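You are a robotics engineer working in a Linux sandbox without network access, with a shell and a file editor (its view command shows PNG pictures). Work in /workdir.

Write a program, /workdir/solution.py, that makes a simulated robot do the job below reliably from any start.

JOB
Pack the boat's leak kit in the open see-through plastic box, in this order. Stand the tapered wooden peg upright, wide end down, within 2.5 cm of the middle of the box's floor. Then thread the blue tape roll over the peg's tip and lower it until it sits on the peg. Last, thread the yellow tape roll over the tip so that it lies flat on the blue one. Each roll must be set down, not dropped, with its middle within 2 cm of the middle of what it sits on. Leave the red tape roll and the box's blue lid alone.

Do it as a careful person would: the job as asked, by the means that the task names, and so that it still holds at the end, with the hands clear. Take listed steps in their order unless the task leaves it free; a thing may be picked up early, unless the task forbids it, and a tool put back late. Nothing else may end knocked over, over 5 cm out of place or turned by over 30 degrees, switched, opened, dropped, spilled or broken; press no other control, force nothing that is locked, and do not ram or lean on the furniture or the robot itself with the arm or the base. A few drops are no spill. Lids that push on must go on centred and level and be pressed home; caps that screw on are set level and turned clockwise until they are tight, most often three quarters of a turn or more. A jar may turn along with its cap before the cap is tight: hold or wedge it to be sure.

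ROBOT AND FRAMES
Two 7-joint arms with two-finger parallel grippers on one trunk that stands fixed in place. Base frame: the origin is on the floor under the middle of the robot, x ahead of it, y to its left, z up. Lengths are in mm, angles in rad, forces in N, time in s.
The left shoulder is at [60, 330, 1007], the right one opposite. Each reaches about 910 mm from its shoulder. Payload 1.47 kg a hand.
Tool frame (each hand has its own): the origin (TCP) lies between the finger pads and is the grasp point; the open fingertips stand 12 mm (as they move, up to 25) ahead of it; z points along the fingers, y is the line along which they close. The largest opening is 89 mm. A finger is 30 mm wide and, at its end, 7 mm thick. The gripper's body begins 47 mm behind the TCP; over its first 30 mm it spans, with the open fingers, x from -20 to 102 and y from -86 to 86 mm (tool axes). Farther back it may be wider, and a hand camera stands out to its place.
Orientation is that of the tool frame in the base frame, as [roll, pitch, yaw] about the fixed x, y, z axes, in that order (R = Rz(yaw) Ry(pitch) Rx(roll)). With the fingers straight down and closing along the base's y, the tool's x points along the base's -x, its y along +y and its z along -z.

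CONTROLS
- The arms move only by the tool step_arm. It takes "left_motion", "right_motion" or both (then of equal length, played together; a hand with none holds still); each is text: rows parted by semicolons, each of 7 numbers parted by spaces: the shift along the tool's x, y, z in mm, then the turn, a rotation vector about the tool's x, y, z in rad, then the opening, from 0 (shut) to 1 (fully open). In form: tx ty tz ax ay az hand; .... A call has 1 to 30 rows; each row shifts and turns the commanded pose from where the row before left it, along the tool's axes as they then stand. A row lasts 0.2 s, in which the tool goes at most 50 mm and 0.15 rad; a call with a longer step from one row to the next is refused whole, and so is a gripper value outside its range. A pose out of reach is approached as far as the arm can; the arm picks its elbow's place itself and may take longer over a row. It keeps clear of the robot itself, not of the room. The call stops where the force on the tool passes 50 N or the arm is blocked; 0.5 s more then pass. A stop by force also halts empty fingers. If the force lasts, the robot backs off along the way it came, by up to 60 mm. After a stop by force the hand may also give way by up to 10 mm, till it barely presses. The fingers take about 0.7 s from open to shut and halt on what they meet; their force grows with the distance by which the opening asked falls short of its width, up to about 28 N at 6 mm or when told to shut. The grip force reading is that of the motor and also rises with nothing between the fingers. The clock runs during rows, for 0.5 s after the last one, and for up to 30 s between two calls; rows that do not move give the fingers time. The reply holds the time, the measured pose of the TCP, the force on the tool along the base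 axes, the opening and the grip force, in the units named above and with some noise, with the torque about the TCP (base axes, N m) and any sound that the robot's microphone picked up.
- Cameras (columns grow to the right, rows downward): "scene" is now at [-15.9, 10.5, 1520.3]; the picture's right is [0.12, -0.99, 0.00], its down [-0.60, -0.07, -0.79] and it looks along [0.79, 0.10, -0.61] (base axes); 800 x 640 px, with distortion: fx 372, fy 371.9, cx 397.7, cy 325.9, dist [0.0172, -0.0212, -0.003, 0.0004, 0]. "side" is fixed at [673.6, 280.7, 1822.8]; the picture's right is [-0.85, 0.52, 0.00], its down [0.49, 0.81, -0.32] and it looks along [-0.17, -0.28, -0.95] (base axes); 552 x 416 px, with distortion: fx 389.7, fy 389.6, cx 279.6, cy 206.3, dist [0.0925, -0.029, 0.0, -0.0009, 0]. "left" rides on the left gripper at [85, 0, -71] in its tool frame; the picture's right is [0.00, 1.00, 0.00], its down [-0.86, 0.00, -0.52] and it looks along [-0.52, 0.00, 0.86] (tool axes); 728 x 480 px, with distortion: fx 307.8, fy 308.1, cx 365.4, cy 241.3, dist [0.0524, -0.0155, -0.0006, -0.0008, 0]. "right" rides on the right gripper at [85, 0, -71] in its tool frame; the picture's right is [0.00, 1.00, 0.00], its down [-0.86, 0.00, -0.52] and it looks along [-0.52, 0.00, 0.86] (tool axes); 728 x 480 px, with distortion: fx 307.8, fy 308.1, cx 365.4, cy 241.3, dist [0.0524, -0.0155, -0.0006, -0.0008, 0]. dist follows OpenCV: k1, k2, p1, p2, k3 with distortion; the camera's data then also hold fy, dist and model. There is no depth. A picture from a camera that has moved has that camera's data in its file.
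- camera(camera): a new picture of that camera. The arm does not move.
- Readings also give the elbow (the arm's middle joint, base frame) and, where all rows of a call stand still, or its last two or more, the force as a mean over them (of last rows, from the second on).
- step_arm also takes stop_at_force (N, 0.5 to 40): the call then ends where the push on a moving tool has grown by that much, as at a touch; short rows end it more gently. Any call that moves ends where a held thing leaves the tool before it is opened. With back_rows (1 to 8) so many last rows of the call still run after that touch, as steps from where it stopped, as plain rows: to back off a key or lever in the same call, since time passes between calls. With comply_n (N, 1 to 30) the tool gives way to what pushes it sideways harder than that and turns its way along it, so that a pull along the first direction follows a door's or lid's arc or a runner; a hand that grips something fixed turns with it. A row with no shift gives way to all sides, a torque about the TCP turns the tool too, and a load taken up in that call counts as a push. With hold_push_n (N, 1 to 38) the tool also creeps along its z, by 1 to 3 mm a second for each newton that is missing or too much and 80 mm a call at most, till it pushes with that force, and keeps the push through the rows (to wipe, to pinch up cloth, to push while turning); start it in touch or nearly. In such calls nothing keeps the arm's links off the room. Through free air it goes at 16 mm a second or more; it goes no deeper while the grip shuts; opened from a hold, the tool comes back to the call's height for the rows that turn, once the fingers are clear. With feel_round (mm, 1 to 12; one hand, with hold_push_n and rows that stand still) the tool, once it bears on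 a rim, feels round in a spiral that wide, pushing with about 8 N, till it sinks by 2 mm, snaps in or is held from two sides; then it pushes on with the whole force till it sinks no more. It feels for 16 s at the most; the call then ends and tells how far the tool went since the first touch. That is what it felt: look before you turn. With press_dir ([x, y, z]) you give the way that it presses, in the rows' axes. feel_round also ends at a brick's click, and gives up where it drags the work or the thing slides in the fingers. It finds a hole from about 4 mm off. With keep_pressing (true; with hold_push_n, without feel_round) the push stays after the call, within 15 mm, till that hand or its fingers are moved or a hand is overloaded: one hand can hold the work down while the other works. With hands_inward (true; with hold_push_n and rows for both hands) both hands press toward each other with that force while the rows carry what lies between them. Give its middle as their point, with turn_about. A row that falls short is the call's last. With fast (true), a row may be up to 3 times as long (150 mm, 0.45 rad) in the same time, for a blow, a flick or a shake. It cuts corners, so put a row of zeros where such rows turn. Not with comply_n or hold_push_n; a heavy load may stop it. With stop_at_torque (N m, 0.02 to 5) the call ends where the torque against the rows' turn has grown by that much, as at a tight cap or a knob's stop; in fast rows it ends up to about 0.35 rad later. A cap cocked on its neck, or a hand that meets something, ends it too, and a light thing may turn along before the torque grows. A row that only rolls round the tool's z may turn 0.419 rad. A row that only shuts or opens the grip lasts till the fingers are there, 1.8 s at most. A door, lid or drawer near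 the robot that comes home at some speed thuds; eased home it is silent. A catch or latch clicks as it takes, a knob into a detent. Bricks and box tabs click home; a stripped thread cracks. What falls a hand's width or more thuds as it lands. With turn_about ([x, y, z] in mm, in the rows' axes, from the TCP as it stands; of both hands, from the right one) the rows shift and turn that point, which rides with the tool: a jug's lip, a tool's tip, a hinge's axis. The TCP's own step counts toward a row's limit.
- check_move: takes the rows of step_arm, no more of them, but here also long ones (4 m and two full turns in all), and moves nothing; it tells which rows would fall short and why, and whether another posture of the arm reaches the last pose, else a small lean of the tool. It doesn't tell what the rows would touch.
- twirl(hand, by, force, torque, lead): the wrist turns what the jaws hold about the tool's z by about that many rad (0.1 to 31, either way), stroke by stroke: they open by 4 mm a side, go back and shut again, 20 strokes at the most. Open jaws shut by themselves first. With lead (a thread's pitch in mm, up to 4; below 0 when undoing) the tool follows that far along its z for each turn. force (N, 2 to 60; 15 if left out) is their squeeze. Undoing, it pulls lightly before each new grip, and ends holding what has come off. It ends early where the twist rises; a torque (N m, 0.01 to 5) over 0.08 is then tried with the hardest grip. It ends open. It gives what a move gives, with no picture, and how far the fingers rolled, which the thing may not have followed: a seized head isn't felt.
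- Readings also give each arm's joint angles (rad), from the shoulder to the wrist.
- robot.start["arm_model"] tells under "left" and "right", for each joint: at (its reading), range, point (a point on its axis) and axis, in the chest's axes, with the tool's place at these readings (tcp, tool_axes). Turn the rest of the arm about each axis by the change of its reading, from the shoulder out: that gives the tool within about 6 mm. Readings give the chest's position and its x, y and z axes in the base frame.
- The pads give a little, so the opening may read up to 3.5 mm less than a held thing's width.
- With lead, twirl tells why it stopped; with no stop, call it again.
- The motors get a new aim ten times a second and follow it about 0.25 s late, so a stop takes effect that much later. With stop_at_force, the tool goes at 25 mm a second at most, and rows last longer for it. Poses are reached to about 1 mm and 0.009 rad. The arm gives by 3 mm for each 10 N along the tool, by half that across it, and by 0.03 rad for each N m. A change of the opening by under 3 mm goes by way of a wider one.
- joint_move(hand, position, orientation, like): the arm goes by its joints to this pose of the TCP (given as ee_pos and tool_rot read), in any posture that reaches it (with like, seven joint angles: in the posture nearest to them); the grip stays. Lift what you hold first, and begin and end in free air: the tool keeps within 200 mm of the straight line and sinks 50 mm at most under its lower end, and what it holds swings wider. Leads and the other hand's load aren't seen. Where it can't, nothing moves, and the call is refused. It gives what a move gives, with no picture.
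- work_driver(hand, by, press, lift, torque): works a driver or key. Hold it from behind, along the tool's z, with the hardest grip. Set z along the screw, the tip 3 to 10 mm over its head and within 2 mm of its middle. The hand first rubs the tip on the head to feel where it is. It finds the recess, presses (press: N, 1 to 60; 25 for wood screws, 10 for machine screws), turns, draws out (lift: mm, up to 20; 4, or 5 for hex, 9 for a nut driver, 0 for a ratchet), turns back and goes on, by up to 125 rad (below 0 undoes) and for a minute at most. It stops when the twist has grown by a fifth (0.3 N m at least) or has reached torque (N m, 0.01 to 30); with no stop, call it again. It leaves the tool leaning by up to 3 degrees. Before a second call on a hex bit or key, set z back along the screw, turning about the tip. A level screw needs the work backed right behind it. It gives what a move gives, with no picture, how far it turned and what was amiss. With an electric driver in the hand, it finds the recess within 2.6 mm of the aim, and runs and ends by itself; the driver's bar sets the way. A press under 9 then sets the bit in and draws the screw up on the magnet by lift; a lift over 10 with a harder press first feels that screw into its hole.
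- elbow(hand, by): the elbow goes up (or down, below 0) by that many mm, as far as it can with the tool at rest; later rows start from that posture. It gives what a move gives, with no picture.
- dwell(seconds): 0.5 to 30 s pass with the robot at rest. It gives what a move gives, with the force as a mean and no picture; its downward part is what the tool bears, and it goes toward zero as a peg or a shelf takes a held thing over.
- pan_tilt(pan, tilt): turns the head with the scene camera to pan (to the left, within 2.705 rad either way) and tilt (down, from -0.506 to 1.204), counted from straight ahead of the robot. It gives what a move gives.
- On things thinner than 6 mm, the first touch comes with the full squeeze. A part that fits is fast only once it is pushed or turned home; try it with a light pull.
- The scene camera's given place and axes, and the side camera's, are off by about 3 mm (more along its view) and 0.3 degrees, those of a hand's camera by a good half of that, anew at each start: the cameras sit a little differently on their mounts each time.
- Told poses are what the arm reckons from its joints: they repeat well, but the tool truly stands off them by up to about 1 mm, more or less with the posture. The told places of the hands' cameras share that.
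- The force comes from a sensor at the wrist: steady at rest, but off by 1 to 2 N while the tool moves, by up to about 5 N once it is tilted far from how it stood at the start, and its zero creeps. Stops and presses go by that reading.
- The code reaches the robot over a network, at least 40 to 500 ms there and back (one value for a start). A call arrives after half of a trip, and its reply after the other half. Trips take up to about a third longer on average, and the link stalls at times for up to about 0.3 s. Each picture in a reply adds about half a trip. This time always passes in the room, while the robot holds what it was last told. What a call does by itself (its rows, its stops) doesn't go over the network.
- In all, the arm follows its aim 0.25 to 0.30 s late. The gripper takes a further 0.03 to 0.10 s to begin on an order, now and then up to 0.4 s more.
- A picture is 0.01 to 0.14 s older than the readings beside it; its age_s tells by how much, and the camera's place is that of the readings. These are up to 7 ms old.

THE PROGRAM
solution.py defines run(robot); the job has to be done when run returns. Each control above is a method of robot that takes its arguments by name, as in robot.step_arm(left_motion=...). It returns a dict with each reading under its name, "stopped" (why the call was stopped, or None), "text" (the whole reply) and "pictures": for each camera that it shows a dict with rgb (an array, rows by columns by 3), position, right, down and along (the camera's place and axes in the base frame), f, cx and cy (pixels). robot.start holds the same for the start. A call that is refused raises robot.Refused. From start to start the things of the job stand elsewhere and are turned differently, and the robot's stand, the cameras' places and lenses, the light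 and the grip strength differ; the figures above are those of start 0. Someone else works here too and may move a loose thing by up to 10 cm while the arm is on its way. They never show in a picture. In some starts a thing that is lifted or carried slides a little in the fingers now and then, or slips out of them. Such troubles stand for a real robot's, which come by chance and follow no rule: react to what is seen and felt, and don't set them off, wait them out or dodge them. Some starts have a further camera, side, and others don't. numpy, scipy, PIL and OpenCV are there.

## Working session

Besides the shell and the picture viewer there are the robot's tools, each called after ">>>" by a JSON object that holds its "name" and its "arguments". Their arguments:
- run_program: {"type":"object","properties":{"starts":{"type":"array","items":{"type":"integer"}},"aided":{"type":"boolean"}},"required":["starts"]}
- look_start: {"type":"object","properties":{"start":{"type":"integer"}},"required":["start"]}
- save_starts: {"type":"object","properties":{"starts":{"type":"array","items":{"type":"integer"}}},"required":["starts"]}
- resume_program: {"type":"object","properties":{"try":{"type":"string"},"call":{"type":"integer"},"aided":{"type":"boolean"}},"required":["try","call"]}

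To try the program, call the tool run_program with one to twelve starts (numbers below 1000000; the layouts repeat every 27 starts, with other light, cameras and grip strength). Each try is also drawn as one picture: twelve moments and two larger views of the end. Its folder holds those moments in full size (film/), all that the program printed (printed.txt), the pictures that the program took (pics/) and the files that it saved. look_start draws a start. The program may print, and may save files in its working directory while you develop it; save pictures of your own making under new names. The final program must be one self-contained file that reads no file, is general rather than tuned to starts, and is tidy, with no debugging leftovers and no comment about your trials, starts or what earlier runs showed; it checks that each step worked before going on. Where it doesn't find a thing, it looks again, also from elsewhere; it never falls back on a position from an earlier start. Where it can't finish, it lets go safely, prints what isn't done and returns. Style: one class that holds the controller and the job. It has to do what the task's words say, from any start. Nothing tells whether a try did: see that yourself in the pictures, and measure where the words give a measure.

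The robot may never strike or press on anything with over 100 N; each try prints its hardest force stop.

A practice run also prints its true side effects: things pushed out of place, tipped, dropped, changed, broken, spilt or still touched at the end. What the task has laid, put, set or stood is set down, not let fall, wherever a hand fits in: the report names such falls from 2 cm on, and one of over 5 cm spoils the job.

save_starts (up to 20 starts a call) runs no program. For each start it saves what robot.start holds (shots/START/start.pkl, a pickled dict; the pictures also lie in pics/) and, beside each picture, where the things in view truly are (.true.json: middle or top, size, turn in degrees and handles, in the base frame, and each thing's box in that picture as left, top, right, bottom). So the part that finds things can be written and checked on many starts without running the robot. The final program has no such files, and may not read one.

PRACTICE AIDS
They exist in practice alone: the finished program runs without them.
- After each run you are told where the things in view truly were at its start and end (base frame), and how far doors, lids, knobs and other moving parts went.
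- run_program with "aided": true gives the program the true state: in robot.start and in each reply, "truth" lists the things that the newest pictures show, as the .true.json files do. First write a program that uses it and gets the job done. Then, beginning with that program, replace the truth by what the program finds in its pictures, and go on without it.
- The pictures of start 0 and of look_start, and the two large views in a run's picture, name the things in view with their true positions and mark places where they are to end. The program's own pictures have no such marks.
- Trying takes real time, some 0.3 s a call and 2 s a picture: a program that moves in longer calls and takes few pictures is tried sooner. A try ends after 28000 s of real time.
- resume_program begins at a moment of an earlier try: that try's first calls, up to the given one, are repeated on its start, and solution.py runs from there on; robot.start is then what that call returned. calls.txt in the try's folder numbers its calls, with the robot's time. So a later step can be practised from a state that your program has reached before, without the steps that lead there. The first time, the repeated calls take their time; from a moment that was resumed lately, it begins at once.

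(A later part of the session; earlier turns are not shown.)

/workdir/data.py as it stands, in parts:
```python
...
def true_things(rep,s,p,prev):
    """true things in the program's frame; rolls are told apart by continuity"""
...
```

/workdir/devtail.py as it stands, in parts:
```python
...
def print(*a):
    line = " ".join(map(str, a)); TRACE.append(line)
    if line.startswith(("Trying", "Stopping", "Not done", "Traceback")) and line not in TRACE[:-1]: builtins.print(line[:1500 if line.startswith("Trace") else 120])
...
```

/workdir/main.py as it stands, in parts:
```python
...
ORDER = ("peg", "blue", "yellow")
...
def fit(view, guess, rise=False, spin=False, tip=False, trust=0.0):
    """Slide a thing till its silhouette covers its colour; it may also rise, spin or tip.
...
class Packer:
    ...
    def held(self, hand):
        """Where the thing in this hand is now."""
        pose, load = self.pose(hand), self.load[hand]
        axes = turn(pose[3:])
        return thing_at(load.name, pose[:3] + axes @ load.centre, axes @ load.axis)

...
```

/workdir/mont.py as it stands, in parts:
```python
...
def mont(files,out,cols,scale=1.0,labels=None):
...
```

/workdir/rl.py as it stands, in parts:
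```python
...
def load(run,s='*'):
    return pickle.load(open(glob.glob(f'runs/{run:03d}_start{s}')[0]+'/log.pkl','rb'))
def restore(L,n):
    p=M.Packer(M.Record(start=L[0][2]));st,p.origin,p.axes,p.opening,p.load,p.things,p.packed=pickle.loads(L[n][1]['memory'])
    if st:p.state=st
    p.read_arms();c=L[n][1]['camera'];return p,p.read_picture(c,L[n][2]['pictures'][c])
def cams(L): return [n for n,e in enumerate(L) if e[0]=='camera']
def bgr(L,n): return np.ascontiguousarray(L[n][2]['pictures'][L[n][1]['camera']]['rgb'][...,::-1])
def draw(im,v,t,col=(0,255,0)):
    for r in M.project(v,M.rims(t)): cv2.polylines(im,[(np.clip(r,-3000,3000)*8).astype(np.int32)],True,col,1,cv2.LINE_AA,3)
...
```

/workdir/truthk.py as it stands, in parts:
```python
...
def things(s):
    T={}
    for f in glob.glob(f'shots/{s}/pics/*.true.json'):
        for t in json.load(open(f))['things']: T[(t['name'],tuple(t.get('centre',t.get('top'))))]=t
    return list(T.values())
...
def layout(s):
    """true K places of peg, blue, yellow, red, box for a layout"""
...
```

>>> {"name": "run_program", "arguments": {"starts": [18,21,1,2,3,4,5,6,9,11], "aided": true}}

```text
start 18: the program ran to its end; ended at 248 s after 107 calls; force stops 0; side effects: none; picture: runs/009_start18/film.png
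truly, at the start (base frame, mm): softwood bung middle [739.0, -162.0, 947.0], turned -164.0 degrees; blue box top [622.0, -100.0, 914.0], turned -93.0 degrees; insulating tape roll middle [673.0, 113.0, 919.0], turned 31.0 degrees; insulating tape roll middle [726.0, 272.0, 919.0], turned -7.0 degrees; food box middle [622.0, -100.0, 944.0], turned -93.0 degrees; upper basket key middle [736.0, -65.0, 1180.0], slid to -0.0 (shut 0.0, open 3.0); lower basket key middle [736.0, -65.0, 1070.0], slid to -0.0 (shut 0.0, open 3.0); insulating tape roll middle [630.0, 350.0, 919.0], turned -90.0 degrees; microwave door middle [658.0, -494.0, 1222.0], turned to 0.0 degrees (shut 0.0, open 100.0); upper air fryer drawer middle [810.0, 72.0, 1179.0], slid to 0.0 (shut 0.0, open 220.0)
truly, at the end (base frame, mm): softwood bung middle [626.0, -101.0, 951.0], turned -154.0 degrees; blue box top [622.0, -100.0, 914.0], turned -93.0 degrees; insulating tape roll middle [626.0, -101.0, 961.0], turned 30.0 degrees; insulating tape roll middle [626.0, -101.0, 979.0], turned -32.0 degrees; insulating tape roll middle [630.0, 350.0, 919.0], turned -90.0 degrees; food box middle [622.0, -100.0, 944.0], turned -93.0 degrees; microwave door middle [658.0, -494.0, 1222.0], turned to 0.0 degrees (shut 0.0, open 100.0); upper basket key middle [736.0, -65.0, 1180.0], slid to -0.0 (shut 0.0, open 3.0); lower basket key middle [736.0, -65.0, 1070.0], slid to -0.0 (shut 0.0, open 3.0); air fryer heat dial middle [724.0, -65.0, 985.0], turned to 140.0 degrees (shut 0.0, open 210.0); lid middle [700.0, 530.0, 915.0], turned -90.0 degrees; mug cupboard door middle [594.0, -550.0, 874.0], turned to 0.0 degrees (shut 0.0, open 100.0)
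truly, parts that move: upper basket key slides from 0 (shut) to 3 (open) mm: -0 at the start, -0 to -0 on the way, -0 at the end; lower basket key slides from 0 (shut) to 3 (open) mm: -0 at the start, -0 to -0 on the way, -0 at the end; microwave door turns from 0 (shut) to 100 (open) degrees: 0 at the start, 0 to 0 on the way, 0 at the end; upper air fryer drawer slides from 0 (shut) to 220 (open) mm: 0 at the start, 0 to 0 on the way, 0 at the end; air fryer heat dial turns from 0 (shut) to 210 (open) degrees: 140 at the start, 140 to 140 on the way, 140 at the end; mug cupboard door turns from 0 (shut) to 100 (open) degrees: 0 at the start, 0 to 0 on the way, 0 at the end; lower air fryer drawer slides from 0 (shut) to 220 (open) mm: 0 at the start, 0 to 0 on the way, 0 at the end; microwave turntable turns from 0 (shut) to 90 (open) degrees: 0 at the start, 0 to 0 on the way, 0 at the end

start 21: the program ran to its end; ended at 167 s after 75 calls; force stops 0; side effects: tape roll is still touched; picture: runs/009_start21/film.png
truly, at the start (base frame, mm): softwood bung middle [720.0, 261.0, 947.0], turned 23.0 degrees; blue box top [873.0, -102.0, 914.0], turned -45.0 degrees; insulating tape roll middle [709.0, 53.0, 919.0], turned -67.0 degrees; insulating tape roll middle [636.0, 279.0, 919.0], turned -146.0 degrees; insulating tape roll middle [516.0, 234.0, 919.0], turned -45.0 degrees; lid middle [438.0, 410.0, 915.0], turned -45.0 degrees
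truly, at the end (base frame, mm): softwood bung middle [874.0, -100.0, 951.0], turned 24.0 degrees; blue box top [873.0, -102.0, 914.0], turned -45.0 degrees; insulating tape roll middle [342.0, -203.0, 1119.0], turned -73.0 degrees; insulating tape roll middle [636.0, 279.0, 919.0], turned -146.0 degrees; lid middle [438.0, 410.0, 915.0], turned -45.0 degrees; insulating tape roll middle [516.0, 234.0, 919.0], turned -45.0 degrees; flat cheese box middle [587.0, 700.0, 1134.0], turned -40.0 degrees; flat cheese box middle [580.0, 707.0, 1105.0], turned -45.0 degrees; bread bin lid middle [555.0, 711.0, 1066.0], turned -45.0 degrees; bread bin middle [565.0, 721.0, 978.0], turned -45.0 degrees; slate board middle [558.0, 714.0, 913.0], turned -45.0 degrees
truly, parts that move: lower basket key slides from 0 (shut) to 3 (open) mm: -0 at the start, -0 to -0 on the way, -0 at the end; upper basket key slides from 0 (shut) to 3 (open) mm: -0 at the start, -0 to -0 on the way, -0 at the end; air fryer heat dial turns from 0 (shut) to 210 (open) degrees: 140 at the start, 140 to 140 on the way, 140 at the end; upper air fryer drawer slides from 0 (shut) to 220 (open) mm: 0 at the start, 0 to 0 on the way, 0 at the end; lower air fryer drawer slides from 0 (shut) to 220 (open) mm: 0 at the start, 0 to 0 on the way, 0 at the end; dry goods drawer slides from 0 (shut) to 450 (open) mm: 0 at the start, 0 to 0 on the way, 0 at the end; microwave door turns from 0 (shut) to 100 (open) degrees: 0 at the start, 0 to 0 on the way, 0 at the end
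Trying again: the blue caught 47 mm above its place
Stopping: not found: blue
Not done: seat the blue roll on the peg
Not done: lay the yellow roll on the blue one

start 1: the program ran to its end; ended at 176 s after 86 calls; force stops 0; side effects: none; picture: runs/009_start1/film.png
truly, at the start (base frame, mm): softwood bung middle [691.0, -45.0, 947.0], turned -64.0 degrees; blue box top [695.0, -190.0, 914.0], turned -90.0 degrees; insulating tape roll middle [657.0, 181.0, 919.0], turned 178.0 degrees; insulating tape roll middle [802.0, 261.0, 919.0], turned 28.0 degrees; upper basket key middle [786.0, -115.0, 1180.0], slid to -0.0 (shut 0.0, open 3.0); food box middle [695.0, -190.0, 944.0], turned -90.0 degrees; lower basket key middle [786.0, -115.0, 1070.0], slid to -0.0 (shut 0.0, open 3.0); air fryer heat dial middle [774.0, -115.0, 985.0], turned to 140.0 degrees (shut 0.0, open 210.0)
truly, at the end (base frame, mm): softwood bung middle [700.0, -191.0, 951.0], turned -44.0 degrees; blue box top [695.0, -190.0, 914.0], turned -90.0 degrees; insulating tape roll middle [700.0, -191.0, 961.0], turned 138.0 degrees; insulating tape roll middle [700.0, -190.0, 979.0], turned 5.0 degrees; insulating tape roll middle [680.0, 300.0, 919.0], turned -90.0 degrees; food box middle [695.0, -190.0, 944.0], turned -90.0 degrees; microwave door middle [708.0, -544.0, 1222.0], turned to 0.0 degrees (shut 0.0, open 100.0); upper basket key middle [786.0, -115.0, 1180.0], slid to -0.0 (shut 0.0, open 3.0); lower basket key middle [786.0, -115.0, 1070.0], slid to -0.0 (shut 0.0, open 3.0)
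truly, parts that move: upper basket key slides from 0 (shut) to 3 (open) mm: -0 at the start, -0 to -0 on the way, -0 at the end; lower basket key slides from 0 (shut) to 3 (open) mm: -0 at the start, -0 to -0 on the way, -0 at the end; air fryer heat dial turns from 0 (shut) to 210 (open) degrees: 140 at the start, 140 to 140 on the way, 140 at the end; microwave door turns from 0 (shut) to 100 (open) degrees: 0 at the start, 0 to 0 on the way, 0 at the end; upper air fryer drawer slides from 0 (shut) to 220 (open) mm: 0 at the start, 0 to 0 on the way, 0 at the end; lower air fryer drawer slides from 0 (shut) to 220 (open) mm: 0 at the start, 0 to 0 on the way, 0 at the end; mug cupboard door turns from 0 (shut) to 100 (open) degrees: 0 at the start, 0 to 0 on the way, 0 at the end; dry goods drawer slides from 0 (shut) to 450 (open) mm: 0 at the start, 0 to 0 on the way, 0 at the end

start 2: the program ran to its end; ended at 146 s after 67 calls; force stops 0; side effects: none; picture: runs/009_start2/film.png
truly, at the start (base frame, mm): softwood bung middle [564.0, -58.0, 947.0], turned 1.0 degrees; blue box top [595.0, -190.0, 914.0], turned -90.0 degrees; insulating tape roll middle [548.0, 156.0, 919.0], turned 16.0 degrees; insulating tape roll middle [679.0, 252.0, 919.0], turned -151.0 degrees; upper basket key middle [686.0, -115.0, 1180.0], slid to -0.0 (shut 0.0, open 3.0); food box middle [595.0, -190.0, 944.0], turned -90.0 degrees; lower basket key middle [686.0, -115.0, 1070.0], slid to -0.0 (shut 0.0, open 3.0); air fryer heat dial middle [674.0, -115.0, 985.0], turned to 140.0 degrees (shut 0.0, open 210.0); insulating tape roll middle [580.0, 300.0, 919.0], turned -90.0 degrees; upper air fryer drawer middle [760.0, 22.0, 1179.0],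 slid to 0.0 (shut 0.0, open 220.0)
truly, at the end (base frame, mm): softwood bung middle [595.0, -188.0, 951.0], turned 60.0 degrees; blue box top [595.0, -190.0, 914.0], turned -90.0 degrees; insulating tape roll middle [595.0, -188.0, 961.0], turned -23.0 degrees; insulating tape roll middle [595.0, -187.0, 979.0], turned 179.0 degrees; insulating tape roll middle [580.0, 300.0, 919.0], turned -90.0 degrees; food box middle [595.0, -190.0, 944.0], turned -90.0 degrees; upper basket key middle [686.0, -115.0, 1180.0], slid to -0.0 (shut 0.0, open 3.0); lower basket key middle [686.0, -115.0, 1070.0], slid to -0.0 (shut 0.0, open 3.0); air fryer heat dial middle [674.0, -115.0, 985.0], turned to 140.0 degrees (shut 0.0, open 210.0); lid middle [650.0, 480.0, 915.0], turned -90.0 degrees; microwave door middle [608.0, -544.0, 1222.0], turned to 0.0 degrees (shut 0.0, open 100.0)
truly, parts that move: upper basket key slides from 0 (shut) to 3 (open) mm: -0 at the start, -0 to -0 on the way, -0 at the end; lower basket key slides from 0 (shut) to 3 (open) mm: -0 at the start, -0 to -0 on the way, -0 at the end; air fryer heat dial turns from 0 (shut) to 210 (open) degrees: 140 at the start, 140 to 140 on the way, 140 at the end; upper air fryer drawer slides from 0 (shut) to 220 (open) mm: 0 at the start, 0 to 0 on the way, 0 at the end; microwave door turns from 0 (shut) to 100 (open) degrees: 0 at the start, 0 to 0 on the way, 0 at the end; lower air fryer drawer slides from 0 (shut) to 220 (open) mm: 0 at the start, 0 to 0 on the way, 0 at the end; dry goods drawer slides from 0 (shut) to 450 (open) mm: 0 at the start, 0 to 0 on the way, 0 at the end

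start 3: the program ran to its end; ended at 174 s after 88 calls; force stops 0; side effects: none; picture: runs/009_start3/film.png
truly, at the start (base frame, mm): softwood bung middle [642.0, 47.0, 947.0], turned -61.0 degrees; blue box top [636.0, -125.0, 914.0], turned -81.0 degrees; insulating tape roll middle [728.0, 302.0, 919.0], turned 27.0 degrees; insulating tape roll middle [714.0, 199.0, 919.0], turned 55.0 degrees; insulating tape roll middle [630.0, 300.0, 919.0], turned -90.0 degrees; upper basket key middle [736.0, -115.0, 1180.0], slid to -0.0 (shut 0.0, open 3.0); food box middle [636.0, -125.0, 944.0], turned -81.0 degrees; lower basket key middle [736.0, -115.0, 1070.0], slid to -0.0 (shut 0.0, open 3.0); air fryer heat dial middle [724.0, -115.0, 985.0], turned to 140.0 degrees (shut 0.0, open 210.0); lid middle [700.0, 480.0, 915.0], turned -90.0 degrees
truly, at the end (base frame, mm): softwood bung middle [635.0, -126.0, 951.0], turned -82.0 degrees; blue box top [636.0, -125.0, 914.0], turned -81.0 degrees; insulating tape roll middle [635.0, -126.0, 961.0], turned -19.0 degrees; insulating tape roll middle [635.0, -126.0, 979.0], turned 55.0 degrees; insulating tape roll middle [630.0, 300.0, 919.0], turned -90.0 degrees; food box middle [636.0, -125.0, 944.0], turned -81.0 degrees; upper basket key middle [736.0, -115.0, 1180.0], slid to -0.0 (shut 0.0, open 3.0); microwave door middle [658.0, -544.0, 1222.0], turned to 0.0 degrees (shut 0.0, open 100.0); lower basket key middle [736.0, -115.0, 1070.0], slid to -0.0 (shut 0.0, open 3.0); air fryer heat dial middle [724.0, -115.0, 985.0], turned to 140.0 degrees (shut 0.0, open 210.0); lid middle [700.0, 480.0, 915.0], turned -90.0 degrees
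truly, parts that move: upper basket key slides from 0 (shut) to 3 (open) mm: -0 at the start, -0 to -0 on the way, -0 at the end; lower basket key slides from 0 (shut) to 3 (open) mm: -0 at the start, -0 to -0 on the way, -0 at the end; air fryer heat dial turns from 0 (shut) to 210 (open) degrees: 140 at the start, 140 to 140 on the way, 140 at the end; microwave door turns from 0 (shut) to 100 (open) degrees: 0 at the start, 0 to 0 on the way, 0 at the end; upper air fryer drawer slides from 0 (shut) to 220 (open) mm: 0 at the start, 0 to 0 on the way, 0 at the end; lower air fryer drawer slides from 0 (shut) to 220 (open) mm: 0 at the start, 0 to 0 on the way, 0 at the end; dry goods drawer slides from 0 (shut) to 450 (open) mm: 0 at the start, 0 to 0 on the way, 0 at the end

start 4: the program ran to its end; ended at 192 s after 85 calls; force stops 0; side effects: none; picture: runs/009_start4/film.png
truly, at the start (base frame, mm): softwood bung middle [676.0, 15.0, 947.0], turned -64.0 degrees; blue box top [695.0, -140.0, 914.0], turned -90.0 degrees; insulating tape roll middle [652.0, 202.0, 919.0], turned 36.0 degrees; insulating tape roll middle [898.0, 357.0, 919.0], turned -29.0 degrees; food box middle [695.0, -140.0, 944.0], turned -90.0 degrees; upper basket key middle [786.0, -65.0, 1180.0], slid to -0.0 (shut 0.0, open 3.0); lower basket key middle [786.0, -65.0, 1070.0], slid to -0.0 (shut 0.0, open 3.0); air fryer heat dial middle [774.0, -65.0, 985.0], turned to 140.0 degrees (shut 0.0, open 210.0); insulating tape roll middle [680.0, 350.0, 919.0], turned -90.0 degrees
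truly, at the end (base frame, mm): softwood bung middle [695.0, -140.0, 951.0], turned -43.0 degrees; blue box top [695.0, -140.0, 914.0], turned -90.0 degrees; insulating tape roll middle [695.0, -140.0, 961.0], turned -5.0 degrees; insulating tape roll middle [696.0, -141.0, 979.0], turned -61.0 degrees; insulating tape roll middle [680.0, 350.0, 919.0], turned -90.0 degrees; food box middle [695.0, -140.0, 944.0], turned -90.0 degrees; microwave door middle [708.0, -494.0, 1222.0], turned to 0.0 degrees (shut 0.0, open 100.0)
truly, parts that move: upper basket key slides from 0 (shut) to 3 (open) mm: -0 at the start, -0 to -0 on the way, -0 at the end; lower basket key slides from 0 (shut) to 3 (open) mm: -0 at the start, -0 to -0 on the way, -0 at the end; air fryer heat dial turns from 0 (shut) to 210 (open) degrees: 140 at the start, 140 to 140 on the way, 140 at the end; microwave door turns from 0 (shut) to 100 (open) degrees: 0 at the start, 0 to 0 on the way, 0 at the end; upper air fryer drawer slides from 0 (shut) to 220 (open) mm: 0 at the start, 0 to 0 on the way, 0 at the end; lower air fryer drawer slides from 0 (shut) to 220 (open) mm: 0 at the start, 0 to 0 on the way, 0 at the end; mug cupboard door turns from 0 (shut) to 100 (open) degrees: 0 at the start, 0 to 0 on the way, 0 at the end; dry goods drawer slides from 0 (shut) to 450 (open) mm: 0 at the start, 0 to 0 on the way, 0 at the end

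start 5: the program ran to its end; ended at 181 s after 88 calls; force stops 0; side effects: none; picture: runs/009_start5/film.png
truly, at the start (base frame, mm): softwood bung middle [701.0, 92.0, 947.0], turned -154.0 degrees; blue box top [644.0, -89.0, 914.0], turned -89.0 degrees; insulating tape roll middle [619.0, 186.0, 919.0], turned 64.0 degrees; insulating tape roll middle [807.0, 274.0, 919.0], turned 153.0 degrees; food box middle [644.0, -89.0, 944.0], turned -89.0 degrees; upper basket key middle [736.0, -115.0, 1180.0], slid to -0.0 (shut 0.0, open 3.0); lower basket key middle [736.0, -115.0, 1070.0], slid to -0.0 (shut 0.0, open 3.0); air fryer heat dial middle [724.0, -115.0, 985.0], turned to 140.0 degrees (shut 0.0, open 210.0); upper air fryer drawer middle [810.0, 22.0, 1179.0], slid to 0.0 (shut 0.0, open 220.0); lower air fryer drawer middle [810.0, 22.0, 995.0], slid to 0.0 (shut 0.0, open 220.0); insulating tape roll middle [630.0, 300.0, 919.0], turned -90.0 degrees; potato middle [863.0, -60.0, 1327.0], turned -60.0 degrees
truly, at the end (base frame, mm): softwood bung middle [647.0, -83.0, 951.0], turned -169.0 degrees; blue box top [644.0, -89.0, 914.0], turned -89.0 degrees; insulating tape roll middle [647.0, -83.0, 961.0], turned 34.0 degrees; insulating tape roll middle [648.0, -83.0, 979.0], turned 121.0 degrees; insulating tape roll middle [630.0, 300.0, 919.0], turned -90.0 degrees; food box middle [644.0, -89.0, 944.0], turned -89.0 degrees; upper basket key middle [736.0, -115.0, 1180.0], slid to -0.0 (shut 0.0, open 3.0); microwave door middle [658.0, -544.0, 1222.0], turned to 0.0 degrees (shut 0.0, open 100.0); lower basket key middle [736.0, -115.0, 1070.0], slid to -0.0 (shut 0.0, open 3.0); air fryer heat dial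 middle [724.0, -115.0, 985.0], turned to 140.0 degrees (shut 0.0, open 210.0); lid middle [700.0, 480.0, 915.0], turned -90.0 degrees
truly, parts that move: upper basket key slides from 0 (shut) to 3 (open) mm: -0 at the start, -0 to -0 on the way, -0 at the end; lower basket key slides from 0 (shut) to 3 (open) mm: -0 at the start, -0 to -0 on the way, -0 at the end; air fryer heat dial turns from 0 (shut) to 210 (open) degrees: 140 at the start, 140 to 140 on the way, 140 at the end; upper air fryer drawer slides from 0 (shut) to 220 (open) mm: 0 at the start, 0 to 0 on the way, 0 at the end; lower air fryer drawer slides from 0 (shut) to 220 (open) mm: 0 at the start, 0 to 0 on the way, 0 at the end; microwave door turns from 0 (shut) to 100 (open) degrees: 0 at the start, 0 to 0 on the way, 0 at the end; dry goods drawer slides from 0 (shut) to 450 (open) mm: 0 at the start, 0 to 0 on the way, 0 at the end

start 6: the program ran to its end; ended at 198 s after 93 calls; force stops 0; side effects: none; picture: runs/009_start6/film.png
truly, at the start (base frame, mm): softwood bung middle [622.0, 88.0, 947.0], turned -157.0 degrees; blue box top [595.0, -190.0, 914.0], turned -90.0 degrees; insulating tape roll middle [536.0, 179.0, 919.0], turned -84.0 degrees; insulating tape roll middle [809.0, 324.0, 919.0], turned -52.0 degrees; upper basket key middle [686.0, -115.0, 1180.0], slid to -0.0 (shut 0.0, open 3.0); lower basket key middle [686.0, -115.0, 1070.0], slid to -0.0 (shut 0.0, open 3.0); food box middle [595.0, -190.0, 944.0], turned -90.0 degrees; air fryer heat dial middle [674.0, -115.0, 985.0], turned to 140.0 degrees (shut 0.0, open 210.0); upper air fryer drawer middle [760.0, 22.0, 1179.0], slid to 0.0 (shut 0.0, open 220.0); insulating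 tape roll middle [580.0, 300.0, 919.0], turned -90.0 degrees; lower air fryer drawer middle [760.0, 22.0, 995.0], slid to 0.0 (shut 0.0, open 220.0); potato middle [813.0, -60.0, 1327.0], turned -60.0 degrees
truly, at the end (base frame, mm): softwood bung middle [593.0, -189.0, 951.0], turned 172.0 degrees; blue box top [595.0, -190.0, 914.0], turned -90.0 degrees; insulating tape roll middle [593.0, -189.0, 961.0], turned -134.0 degrees; insulating tape roll middle [593.0, -189.0, 979.0], turned -152.0 degrees; insulating tape roll middle [580.0, 300.0, 919.0], turned -90.0 degrees; food box middle [595.0, -190.0, 944.0], turned -90.0 degrees; upper basket key middle [686.0, -115.0, 1180.0], slid to -0.0 (shut 0.0, open 3.0); lower basket key middle [686.0, -115.0, 1070.0], slid to -0.0 (shut 0.0, open 3.0); air fryer heat dial middle [674.0, -115.0, 985.0], turned to 140.0 degrees (shut 0.0, open 210.0); lid middle [650.0, 480.0, 915.0], turned -90.0 degrees; microwave door middle [608.0, -544.0, 1222.0], turned to 0.0 degrees (shut 0.0, open 100.0)
truly, parts that move: upper basket key slides from 0 (shut) to 3 (open) mm: -0 at the start, -0 to -0 on the way, -0 at the end; lower basket key slides from 0 (shut) to 3 (open) mm: -0 at the start, -0 to -0 on the way, -0 at the end; air fryer heat dial turns from 0 (shut) to 210 (open) degrees: 140 at the start, 140 to 140 on the way, 140 at the end; upper air fryer drawer slides from 0 (shut) to 220 (open) mm: 0 at the start, 0 to 0 on the way, 0 at the end; lower air fryer drawer slides from 0 (shut) to 220 (open) mm: 0 at the start, 0 to 0 on the way, 0 at the end; microwave door turns from 0 (shut) to 100 (open) degrees: 0 at the start, 0 to 0 on the way, 0 at the end; dry goods drawer slides from 0 (shut) to 450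 (open) mm: 0 at the start, 0 to 0 on the way, 0 at the end

start 9: the program ran to its end; ended at 193 s after 84 calls; force stops 0; side effects: none; picture: runs/009_start9/film.png
truly, at the start (base frame, mm): softwood bung middle [633.0, 167.0, 947.0], turned -107.0 degrees; blue box top [695.0, -190.0, 914.0], turned -90.0 degrees; insulating tape roll middle [640.0, 80.0, 919.0], turned 98.0 degrees; insulating tape roll middle [790.0, 258.0, 919.0], turned -96.0 degrees; food box middle [695.0, -190.0, 944.0], turned -90.0 degrees; upper basket key middle [786.0, -115.0, 1180.0], slid to -0.0 (shut 0.0, open 3.0); insulating tape roll middle [680.0, 300.0, 919.0], turned -90.0 degrees; lower basket key middle [786.0, -115.0, 1070.0], slid to -0.0 (shut 0.0, open 3.0); air fryer heat dial middle [774.0, -115.0, 985.0], turned to 140.0 degrees (shut 0.0, open 210.0)
truly, at the end (base frame, mm): softwood bung middle [694.0, -189.0, 951.0], turned -147.0 degrees; blue box top [695.0, -190.0, 914.0], turned -90.0 degrees; insulating tape roll middle [694.0, -189.0, 961.0], turned 58.0 degrees; insulating tape roll middle [694.0, -187.0, 979.0], turned -115.0 degrees; insulating tape roll middle [680.0, 300.0, 919.0], turned -90.0 degrees; food box middle [695.0, -190.0, 944.0], turned -90.0 degrees; microwave door middle [708.0, -544.0, 1222.0], turned to 0.0 degrees (shut 0.0, open 100.0); upper basket key middle [786.0, -115.0, 1180.0], slid to -0.0 (shut 0.0, open 3.0); lower basket key middle [786.0, -115.0, 1070.0], slid to -0.0 (shut 0.0, open 3.0)
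truly, parts that move: upper basket key slides from 0 (shut) to 3 (open) mm: -0 at the start, -0 to -0 on the way, -0 at the end; lower basket key slides from 0 (shut) to 3 (open) mm: -0 at the start, -0 to -0 on the way, -0 at the end; air fryer heat dial turns from 0 (shut) to 210 (open) degrees: 140 at the start, 140 to 140 on the way, 140 at the end; microwave door turns from 0 (shut) to 100 (open) degrees: 0 at the start, 0 to 0 on the way, 0 at the end; upper air fryer drawer slides from 0 (shut) to 220 (open) mm: 0 at the start, 0 to 0 on the way, 0 at the end; lower air fryer drawer slides from 0 (shut) to 220 (open) mm: 0 at the start, 0 to 0 on the way, 0 at the end; dry goods drawer slides from 0 (shut) to 450 (open) mm: 0 at the start, 0 to 0 on the way, 0 at the end; mug cupboard door turns from 0 (shut) to 100 (open) degrees: 0 at the start, 0 to 0 on the way, 0 at the end

start 11: the program ran to its end; ended at 208 s after 91 calls; force stops 0; side effects: none; picture: runs/009_start11/film.png
truly, at the start (base frame, mm): softwood bung middle [705.0, -80.0, 947.0], turned 176.0 degrees; blue box top [645.0, -240.0, 914.0], turned -90.0 degrees; insulating tape roll middle [645.0, 120.0, 919.0], turned -115.0 degrees; insulating tape roll middle [802.0, 191.0, 919.0], turned -24.0 degrees; upper basket key middle [736.0, -165.0, 1180.0], slid to -0.0 (shut 0.0, open 3.0); insulating tape roll middle [630.0, 250.0, 919.0], turned -90.0 degrees; lower basket key middle [736.0, -165.0, 1070.0], slid to -0.0 (shut 0.0, open 3.0); food box middle [645.0, -240.0, 944.0], turned -90.0 degrees; air fryer heat dial middle [724.0, -165.0, 985.0], turned to 140.0 degrees (shut 0.0, open 210.0)
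truly, at the end (base frame, mm): softwood bung middle [647.0, -237.0, 951.0], turned -179.0 degrees; blue box top [645.0, -240.0, 914.0], turned -90.0 degrees; insulating tape roll middle [647.0, -237.0, 961.0], turned -156.0 degrees; insulating tape roll middle [646.0, -237.0, 979.0], turned -62.0 degrees; insulating tape roll middle [630.0, 250.0, 919.0], turned -90.0 degrees; food box middle [645.0, -240.0, 944.0], turned -90.0 degrees; upper basket key middle [736.0, -165.0, 1180.0], slid to -0.0 (shut 0.0, open 3.0); lower basket key middle [736.0, -165.0, 1070.0], slid to -0.0 (shut 0.0, open 3.0); air fryer heat dial middle [724.0, -165.0, 985.0], turned to 140.0 degrees (shut 0.0, open 210.0); lid middle [700.0, 430.0, 915.0], turned -90.0 degrees; microwave door middle [658.0, -594.0, 1222.0], turned to 0.0 degrees (shut 0.0, open 100.0)
truly, parts that move: upper basket key slides from 0 (shut) to 3 (open) mm: -0 at the start, -0 to -0 on the way, -0 at the end; lower basket key slides from 0 (shut) to 3 (open) mm: -0 at the start, -0 to -0 on the way, -0 at the end; air fryer heat dial turns from 0 (shut) to 210 (open) degrees: 140 at the start, 140 to 140 on the way, 140 at the end; microwave door turns from 0 (shut) to 100 (open) degrees: 0 at the start, 0 to 0 on the way, 0 at the end; upper air fryer drawer slides from 0 (shut) to 220 (open) mm: 0 at the start, 0 to 0 on the way, 0 at the end; lower air fryer drawer slides from 0 (shut) to 220 (open) mm: 0 at the start, 0 to 0 on the way, 0 at the end; dry goods drawer slides from 0 (shut) to 450 (open) mm: 0 at the start, 0 to 0 on the way, 0 at the end
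Trying again: the peg is no longer where it was
```

```bash
cd /workdir; grep -v "^detect" runs/009_start21/trace.txt | cut -c1-200 | sed -n 28,100p
```

```text
  #17 t50 l 13r [ 56.2 465.9  86.5] [-60.  45.  -0.] F[-0.8, -0.1, 1.0] op30.0 g28.3   
  #18 camera left
hold(left, <peg [ 60.5 461.2  65.8] [ 0. -0.  1.] m0.95 p0.99>) -> None <peg [ 60.5 461.2  65.8] [ 0. -0.  1.] m0.00 p0.00><peg [-10.3  -1.4  19. ] [ 0.71  0.   -0.7 ] m0.00 p0.00> [0.0s]
  #19 t52 l 2r [ 55.8 464.4  79. ] [-60.  45.  -0.] F[-0.2, -0.2, 1.1] op30.0 g28.3   
  #20 t54 l 6r [ 55.3 464.6  64.4] [-60.  45.  -0.] F[-0.8, -0.3, 0.7] op30.0 g28.0 3.5  
  #21 t56 l 23r [ 55.5 464.4  62.4] [-60.  45.  -0.] F[0.1, -0.3, 1.7] op30.0 g27.7 3.5 stopped in row 7 (left hand): the force on the tool changed by as much 
lower(left, [ 55.66 464.74  58.17  -1.05   0.79  -0.  ]) -> 4.228313521332261  [0.0s]
  #23 t59 l 3r [ 55.6 464.4  62.4] [-60.  45.  -0.] F[-0.3, -0.2, 0.8] op52.1 g0.0   
  #24 t60 l 2r [ 55.2 464.3  65.7] [-60.  45.  -0.] F[-0.9, -0.2, 0.8] op52.1 g0.1   
  #25 t62 l 6r [ 30.2 508.9 107.3] [-60.  45.  -0.] F[-0.5, -0.1, 1.2] op52.1 g0.1   
route(left, [109.52 876.09 227.1   -0.35   0.     0.  ]) -> [array([109.52, 876.09, 227.1 ,  -0.35,   0.  ,   0.  ])]  [0.0s]
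  #26 t66 l 15r [109.3 875.6 228. ] [-20.   0.   0.] F[0.3, -0.1, 0.0] op52.1 g0.0   
plan(peg) -> <plan right [ 52.33 459.63  65.28  -0.     0.78  -0.  ] None>  [1.8s]
route(right, [  2.86 459.7  114.81  -0.     0.78  -0.  ]) -> [array([  2.86, 459.7 , 114.81,  -0.  ,   0.78,  -0.  ])]  [0.0s]
  #27 t71 r 12r [  2.8 459.8 114.9] [-0. 45.  0.] F[0.1, -0.1, -0.6] op52.1 g0.0   
  #28 camera right
  #29 t74 r 5r [ 17.5 460.2 100.7] [ 0. 45. -0.] F[-0.1, -0.2, 0.2] op52.1 g0.0 6.0  
  #30 t77 r 13r [ 52.9 460.8  65.4] [ 0. 45. -0.] F[-0.2, -0.3, 0.2] op52.1 g0.2 6.0  
  #31 camera right
  #32 t80 r 3r [ 52.7 460.8  65.6] [ 0. 45. -0.] F[-0.3, 0.0, 0.1] op29.2 g27.6   
hold(right, <peg [ 57.  461.6  41.7] [0. 0. 1.] m0.98 p0.99>) -> None <peg [ 57.  461.6  41.7] [0. 0. 1.] m0.00 p0.00><peg [-13.8  -0.8  19.9] [ 0.71 -0.   -0.71] m0.00 p0.00> [0.0s]
  #33 t81 r 3r [ 51.8 459.9  85.2] [-0. 45.  0.] F[0.0, -0.3, -0.4] op29.2 g26.7   
  #34 camera scene
placing(right, <peg [ 83.1 110.7  41.5] [0. 0. 1.] m0.00 p0.00>, 91.0) -> [ 78.78 111.48  65.37  -0.35   0.79   0.  ]  [0.0s]
route(right, [ 78.78 111.48 161.37  -0.35   0.79   0.  ]) -> [[ 58.   363.37 121.4    0.13   0.79   0.  ] [ 55.   277.15 140.    -0.3    0.79   0.  ] [ 61.14 273.8  142.33  -0.26   0.79   0.  ] [ 78.7
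  #35 t87 r 19r [ 79.2 111.1 162.3] [-20.  45.  -0.] F[-0.3, 0.2, -0.1] op29.2 g28.2   
  #36 camera right
hold(right, <peg [ 83.8 110.1 138.5] [-0.  0.  1.] m0.90 p0.97>) -> None <peg [ 83.8 110.1 138.5] [-0.  0.  1.] m0.00 p0.00><peg [-13.5  -0.7  20.2] [ 0.71 -0.   -0.71] m0.00 p0.00> [0.0s]
placing(right, <peg [ 83.1 110.7  41.5] [0. 0. 1.] m0.00 p0.00>, 91.0) -> [ 78.44 111.73  65.29  -0.35   0.79   0.  ]  [0.0s]
route(right, [ 78.44 111.73 156.29  -0.35   0.79   0.  ]) -> [array([ 78.44, 111.73, 156.29,  -0.35,   0.79,   0.  ])]  [0.0s]
  #37 t88 r 2r [ 79.  112.1 156.3] [-20.  45.  -0.] F[-0.3, -0.1, 0.0] op29.2 g27.6   
  #38 camera right
hold(right, <peg [ 83.7 110.9 132.6] [-0.  0.  1.] m0.90 p0.98>) -> None <peg [ 83.7 110.9 132.6] [-0.  0.  1.] m0.00 p0.00><peg [-13.4  -0.6  20.1] [ 0.71 -0.   -0.71] m0.00 p0.00> [0.0s]
  #39 t90 r 3r [ 78.4 112.  149. ] [-21.  45.   0.] F[0.1, -0.1, -0.1] op29.2 g27.8 3.5  
  #40 t97 r 30r [ 78.1 112.6  73.9] [-20.  45.  -0.] F[-0.1, -0.1, 0.2] op29.2 g28.3 3.5  
  #41 t98 r 1r [ 78.2 110.9  72.1] [-21.  45.   0.] F[0.0, -0.3, 0.0] op29.2 g27.8 3.5  
  #42 t100 r 24r [ 77.7 111.5  69.9] [-21.  45.   0.] F[-0.1, -0.3, 0.9] op29.2 g28.4 3.5 stopped in row 8 (right hand): the force on the tool changed by as muc 
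lower(right, [ 78.43 111.82  65.21  -0.35   0.79   0.  ]) -> 4.691736536562331  [0.0s]
  #44 t103 r 3r [ 77.8 111.9  69.9] [-20.  45.   0.] F[-0.1, -0.1, 0.2] op52.1 g0.0   
  #45 t106 r 9r [ 78.  112.1 156. ] [-20.  45.   0.] F[-0.3, -0.1, 0.1] op52.1 g0.1   
  #46 camera right
inspect(peg, <>) -> None <peg [ 82.2 110.3  41.5] [0. 0. 1.] m0.93 p0.99> [0.1s]
plan(blue) -> <plan right [ 68.79 330.44  28.22  -0.17   0.87  -0.  ] None>  [1.7s]
route(right, [ 15.98 339.75  73.22  -0.17   0.87  -0.  ]) -> [array([ 15.98, 339.75,  73.22,  -0.17,   0.87,  -0.  ])]  [0.0s]
  #47 t110 r 8r [ 15.9 339.9  73.2] [-10.  50.  -0.] F[-0.3, -0.1, 0.0] op69.9 g0.0   
  #48 camera right
  #49 t113 r 4r [ 30.1 342.3  60.3] [-10.  50.   0.] F[0.1, -0.1, 0.5] op69.9 g0.0 6.0  
  #50 t116 r 13r [ 67.  336.2  28.1] [-10.  50.  -0.] F[-0.1, 0.0, 0.3] op69.9 g0.1 6.0  
  #51 camera right
  #52 t119 r 3r [ 66.7 336.2  28.3] [-10.  50.  -0.] F[-0.1, -0.2, 0.3] op52.7 g28.2   
hold(right, <blue [ 71.4 334.8   9. ] [0. 0. 1.] m0.93 p0.95>) -> None <blue [ 71.4 334.8   9. ] [-0. -0.  1.] m0.00 p0.00><blue [-11.6   0.5  16.2] [ 0.77  0.01 -0.64] m0.00 p0.00> [0.0s]
  #53 t120 r 3r [ 67.8 335.7  47.9] [-10.  50.   0.] F[0.0, -0.4, -0.7] op52.7 g27.8   
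  #54 camera scene
placing(right, <blue [ 82.2 110.3  51. ] [0. 0. 1.] m0.00 p0.00>, 53.0) -> [ 77.28 110.87  70.3    0.01   0.87  -0.01]  [0.0s]
route(right, [  5.64 110.4  128.3    0.01   0.87  -0.01]) -> [[ 52.24 240.19 137.24  -0.15   0.87   0.  ] [122.76 223.05 140.    -0.19   0.87  -0.  ] [ 59.5  120.32 140.    -0.06   0.87  -0.01] [  5.6
  #55 t126 r 20r [  7.  110.4 128.4] [ 1. 50. -1.] F[-0.3, 0.0, -0.2] op52.7 g28.1   
  #56 camera right
hold(right, <blue [ 12.5 109.9 118.7] [0.01 0.   1.  ] m0.87 p0.94>) -> None <blue [ 12.5 109.9 118.7] [0.01 0.   1.  ] m0.00 p0.00><blue [-3.8  0.5 10.4] [ 0.77  0.01 -0.64] m0.00 p0.00> [0.0s]
see_stack(<>) -> True <peg [ 86.9 109.4  41.5] [0. 0. 1.] m0.93 p0.99> [0.0s]
placing(right, <blue [ 86.9 109.4  51. ] [0. 0. 1.] m0.00 p0.00>, 53.0) -> [ 81.36 109.9   60.63   0.01   0.87  -0.01]  [0.0s]
route(right, [ 81.36 109.9  113.63   0.01   0.87  -0.01]) -> [[ 13.25 105.52 124.71   0.01   0.87  -0.01] [ 46.48 110.14 121.01   0.01   0.87  -0.01] [ 78.47 110.02 121.48   0.01   0.87  -0.01] [ 81.3
  #57 t130 r 10r [ 81.3 110.4 113.3] [ 0. 50. -0.] F[0.3, -0.2, -0.3] op52.7 g28.1   
  #58 camera right
hold(right, <blue [ 86.5 109.8 104.4] [ 0. -0.  1.] m0.85 p0.95>) -> None <blue [ 86.5 109.8 104.4] [ 0. -0.  1.] m0.00 p0.00><blue [-3.6  0.6  9.7] [ 0.77  0.01 -0.64] m0.00 p0.00> [0.0s]
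  #59 t132 r 3r [ 81.6 110.1 107.9] [ 1. 50. -0.] F[-0.7, 0.4, -0.1] op52.7 g27.5 3.5  
  #60 t133 r 17r [ 81.6 109.8 106.9] [ 1. 50. -1.] F[-0.2, -0.5, 0.5] op52.5 g28.4 3.5 stopped in row 4 (right hand): the force on the tool changed by as muc 
lower(right, [ 81.79 109.98  59.94   0.01   0.87  -0.01]) -> 46.95604553161446  [0.0s]
  #62 t136 r 2r [ 81.8 109.7 113.1] [ 1. 50. -1.] F[0.3, -0.2, -0.4] op52.5 g28.0   
Trying again: the blue caught 47 mm above its place
route(right, [-356.24  408.47  227.1    -0.35    0.      0.  ]) -> [[ -20.14  204.31  141.6    -0.08    0.66   -0.01] [-127.98  262.42  170.1    -0.17    0.44   -0.01] [-246.72  333.79  198.6    -0.33
  #63 t142 r 26r [-354.6  411.2  228.2] [-20.  -0.  -0.] F[0.1, 0.4, -0.5] op52.5 g27.8   
  #65 camera scene
  #66 camera side
```

```bash
cd /workdir && cat > tr.py <<'E'
from data import *
import sys
run,s=int(sys.argv[1]),int(sys.argv[2]);L=load(run,s);prev=layout(s);ns=list(map(int,sys.argv[3:]));ims=[]
for n in cams(L):
    p,v=restore(L,n) if n in ns else (M.Record(**dict(zip('st origin axes opening load things packed'.split(),pickle.loads(L[n][1]['memory'])))),None)
    T=true_things(L[n][2],s,p,prev)
    if n in ns:
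        print(n,L[n][1]['camera'],[f"{k} {t.centre.round(1)} t{t.tilt}" for k,t in T.items() if k not in('lid','red')])
        im=bgr(L,n)
        for h in M.HANDS:
            if p.load[h]:draw(im,v,p.held(h),(0,0,255))
        for t in p.things.values():draw(im,v,t)
        ims.append(im)
k=len(ns);mont(ims,'viz/a.png',2 if k<=6 else 3,1 if k<=4 else .75,ns)
E
python tr.py 9 21 46 51 56 58
```

```text
46 right ['peg [ 83.4 110.2  41.5] t0', 'blue [ 74.6 335.    9. ] t0', 'yellow [182.4 546.6   9. ] t0', 'box [ 81.3 109.4  34. ] t0']
51 right ['peg [ 83.4 110.2  41.5] t0', 'blue [ 74.6 335.    9. ] t0', 'yellow [182.4 546.6   9. ] t0', 'box [ 81.3 109.4  34. ] t0']
56 right ['peg [ 83.4 110.2  41.5] t0', 'blue [ 14.8 110.8 110. ] t0', 'yellow [182.4 546.6   9. ] t0', 'box [ 81.3 109.4  34. ] t0']
58 right ['peg [ 83.4 110.2  41.5] t0', 'blue [ 89.1 110.2  95. ] t0', 'yellow [182.4 546.6   9. ] t0', 'box [ 81.3 109.4  34. ] t0']
```

View /workdir/viz/a.png

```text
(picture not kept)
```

```bash
cd /workdir && python - <<'E'
import glob,json,collections
S=collections.defaultdict(collections.Counter)
for f in glob.glob('shots/*/pics/*.true.json'):
    d=json.load(open(f))
    for t in (d if isinstance(d,list) else d.get('things',[])):
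        if t['name'] in('softwood bung','insulating tape roll','food box','lid'):S[t['name']][str(t.get('size'))]+=1
for k,v in S.items():print(k,v.most_common(8))
E
cat > t_align.py <<'E'
from data import *
import sys
for d in sorted(glob.glob(sys.argv[1])):
    if not glob.glob(d+'/log.pkl'):continue
    s=int(d.split('start')[1]);L=pickle.load(open(d+'/log.pkl','rb'));prev=layout(s);out=d[5:]
    for n in cams(L):
        mem=M.Record(**dict(zip('st origin axes opening load things packed'.split(),pickle.loads(L[n][1]['memory']))))
        T=true_things(L[n][2],s,mem,prev);c=L[n][1]['camera']
        if c not in M.HANDS or not mem.packed:continue
        nxt=L[n+1][1] if n+1<len(L) else {}
        if mem.load[c] and nxt.get('stop_at_force') and 'peg' in T:
            k=mem.load[c].name;out+=f' | {k} off {(T[k].centre-T["peg"].centre)[:2].round(1)}'
        elif not mem.load[c] and nxt.get(c+'_motion','').endswith(' 0.0000'):
            p,v=restore(L,n);k=M.ORDER[len(p.packed)];f=M.fit(v,p.things[k],rise=True)
            if k in T:out+=f' || {c[0]} pick err {(f.centre-T[k].centre).round(1)}'
    print(out)
E
OMP_NUM_THREADS=1 python t_align.py 'runs/00[789]*'
```

```text
softwood bung [('[40.0, 40.0, 75.0]', 160)]
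insulating tape roll [('[54.0, 54.0, 18.0]', 460)]
food box [('[187.0, 128.0, 67.0]', 148)]
lid [('[199.0, 136.0, 10.0]', 8)]
007_start7 || r pick err [-0.5 -1.1 -0.2] | blue off [ 2. -0.] || r pick err [-0.2 -1.5  1.4] | yellow off [ 2. -1.]
008_start0 || r pick err [ 1.1 -1.   4.7] | blue off [3. 0.] || l pick err [1.  0.7 3.7] || r pick err [ 0.7 -1.4  6.4] | yellow off [1. 0.]
008_start10 || l pick err [ 0.6 -1.3  1.8] || r pick err [ 1.2 -0.4  4.5] | blue off [-0.  1.] || l pick err [ 0.6 -1.1  3.7] || l pick err [ 0.4 -1.4  3.6] | yellow off [ 1. -1.]
008_start15 || l pick err [ 0.7 -0.3 -1.1] | blue off [-2.  0.] || l pick err [ 0.5 -1.2  1.3] | yellow off [ 1. -1.]
008_start18
008_start21
008_start8 || r pick err [-0.3  1.8  3.3] || r pick err [ 1.2 -0.5  3.1] | blue off [ 0.7 -0.7] || r pick err [-0.4  0.1  3.9] | yellow off [ 0.7 -0.7]
009_start1 || r pick err [ 1.7 -0.1  5. ] | blue off [ 1. -1.] || l pick err [-0.   1.2  4.2] || l pick err [0.5 1.1 4.1] | yellow off [-0.  1.]
009_start11 || r pick err [ 1.6 -2.5 -1.4] | blue off [3. 1.] || l pick err [2.1 2.6 6.9] || r pick err [ 2.3 -2.7  0.5] | yellow off [-1.  0.]
009_start18 || l pick err [-0.4  2.2  2.2] || r pick err [0.3 1.8 2.8] | blue off [ 1. -1.] || l pick err [-1.8  1.7  4.1] || r pick err [0.1 1.7 4.3] | yellow off [0. 0.]
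009_start2 || r pick err [ 0.5 -0.1 -1.5] | blue off [0. 1.] || r pick err [0.4 0.3 1.3] | yellow off [0. 1.]
009_start21 || r pick err [-2.2  0.2  7.9] | blue off [5.7 0. ]
009_start3 || l pick err [-0.2  1.8 -0.4] || r pick err [-0.3  1.3 -0.9] | blue off [1. 1.] || r pick err [1.  1.6 1.1] | yellow off [ 1. -1.]
009_start4 || r pick err [ 1.1 -0.   0.2] | blue off [0. 0.] || l pick err [-0.3  1.2  4.9] || l pick err [-0.2 -0.   4.8] | yellow off [1. 1.]
009_start5 || r pick err [ 0.2 -0.7  0.9] | blue off [ 1. -0.] || l pick err [-2.4 -0.9  1.6] || r pick err [ 0.  -1.   2.3] | yellow off [0. 0.]
009_start6 || r pick err [-0.2 -1.3  0.5] | blue off [1. 0.] || l pick err [ 1.1 -0.4  3.8] || r pick err [-0.2 -1.1  2.9] | yellow off [-1.  1.]
009_start9 || r pick err [ 0.7 -1.2 -0.3] | blue off [0. 0.] || l pick err [ 0.4 -0.1 -0.3] || l pick err [ 0.3  0.1 -0.5] | yellow off [0. 2.]
```

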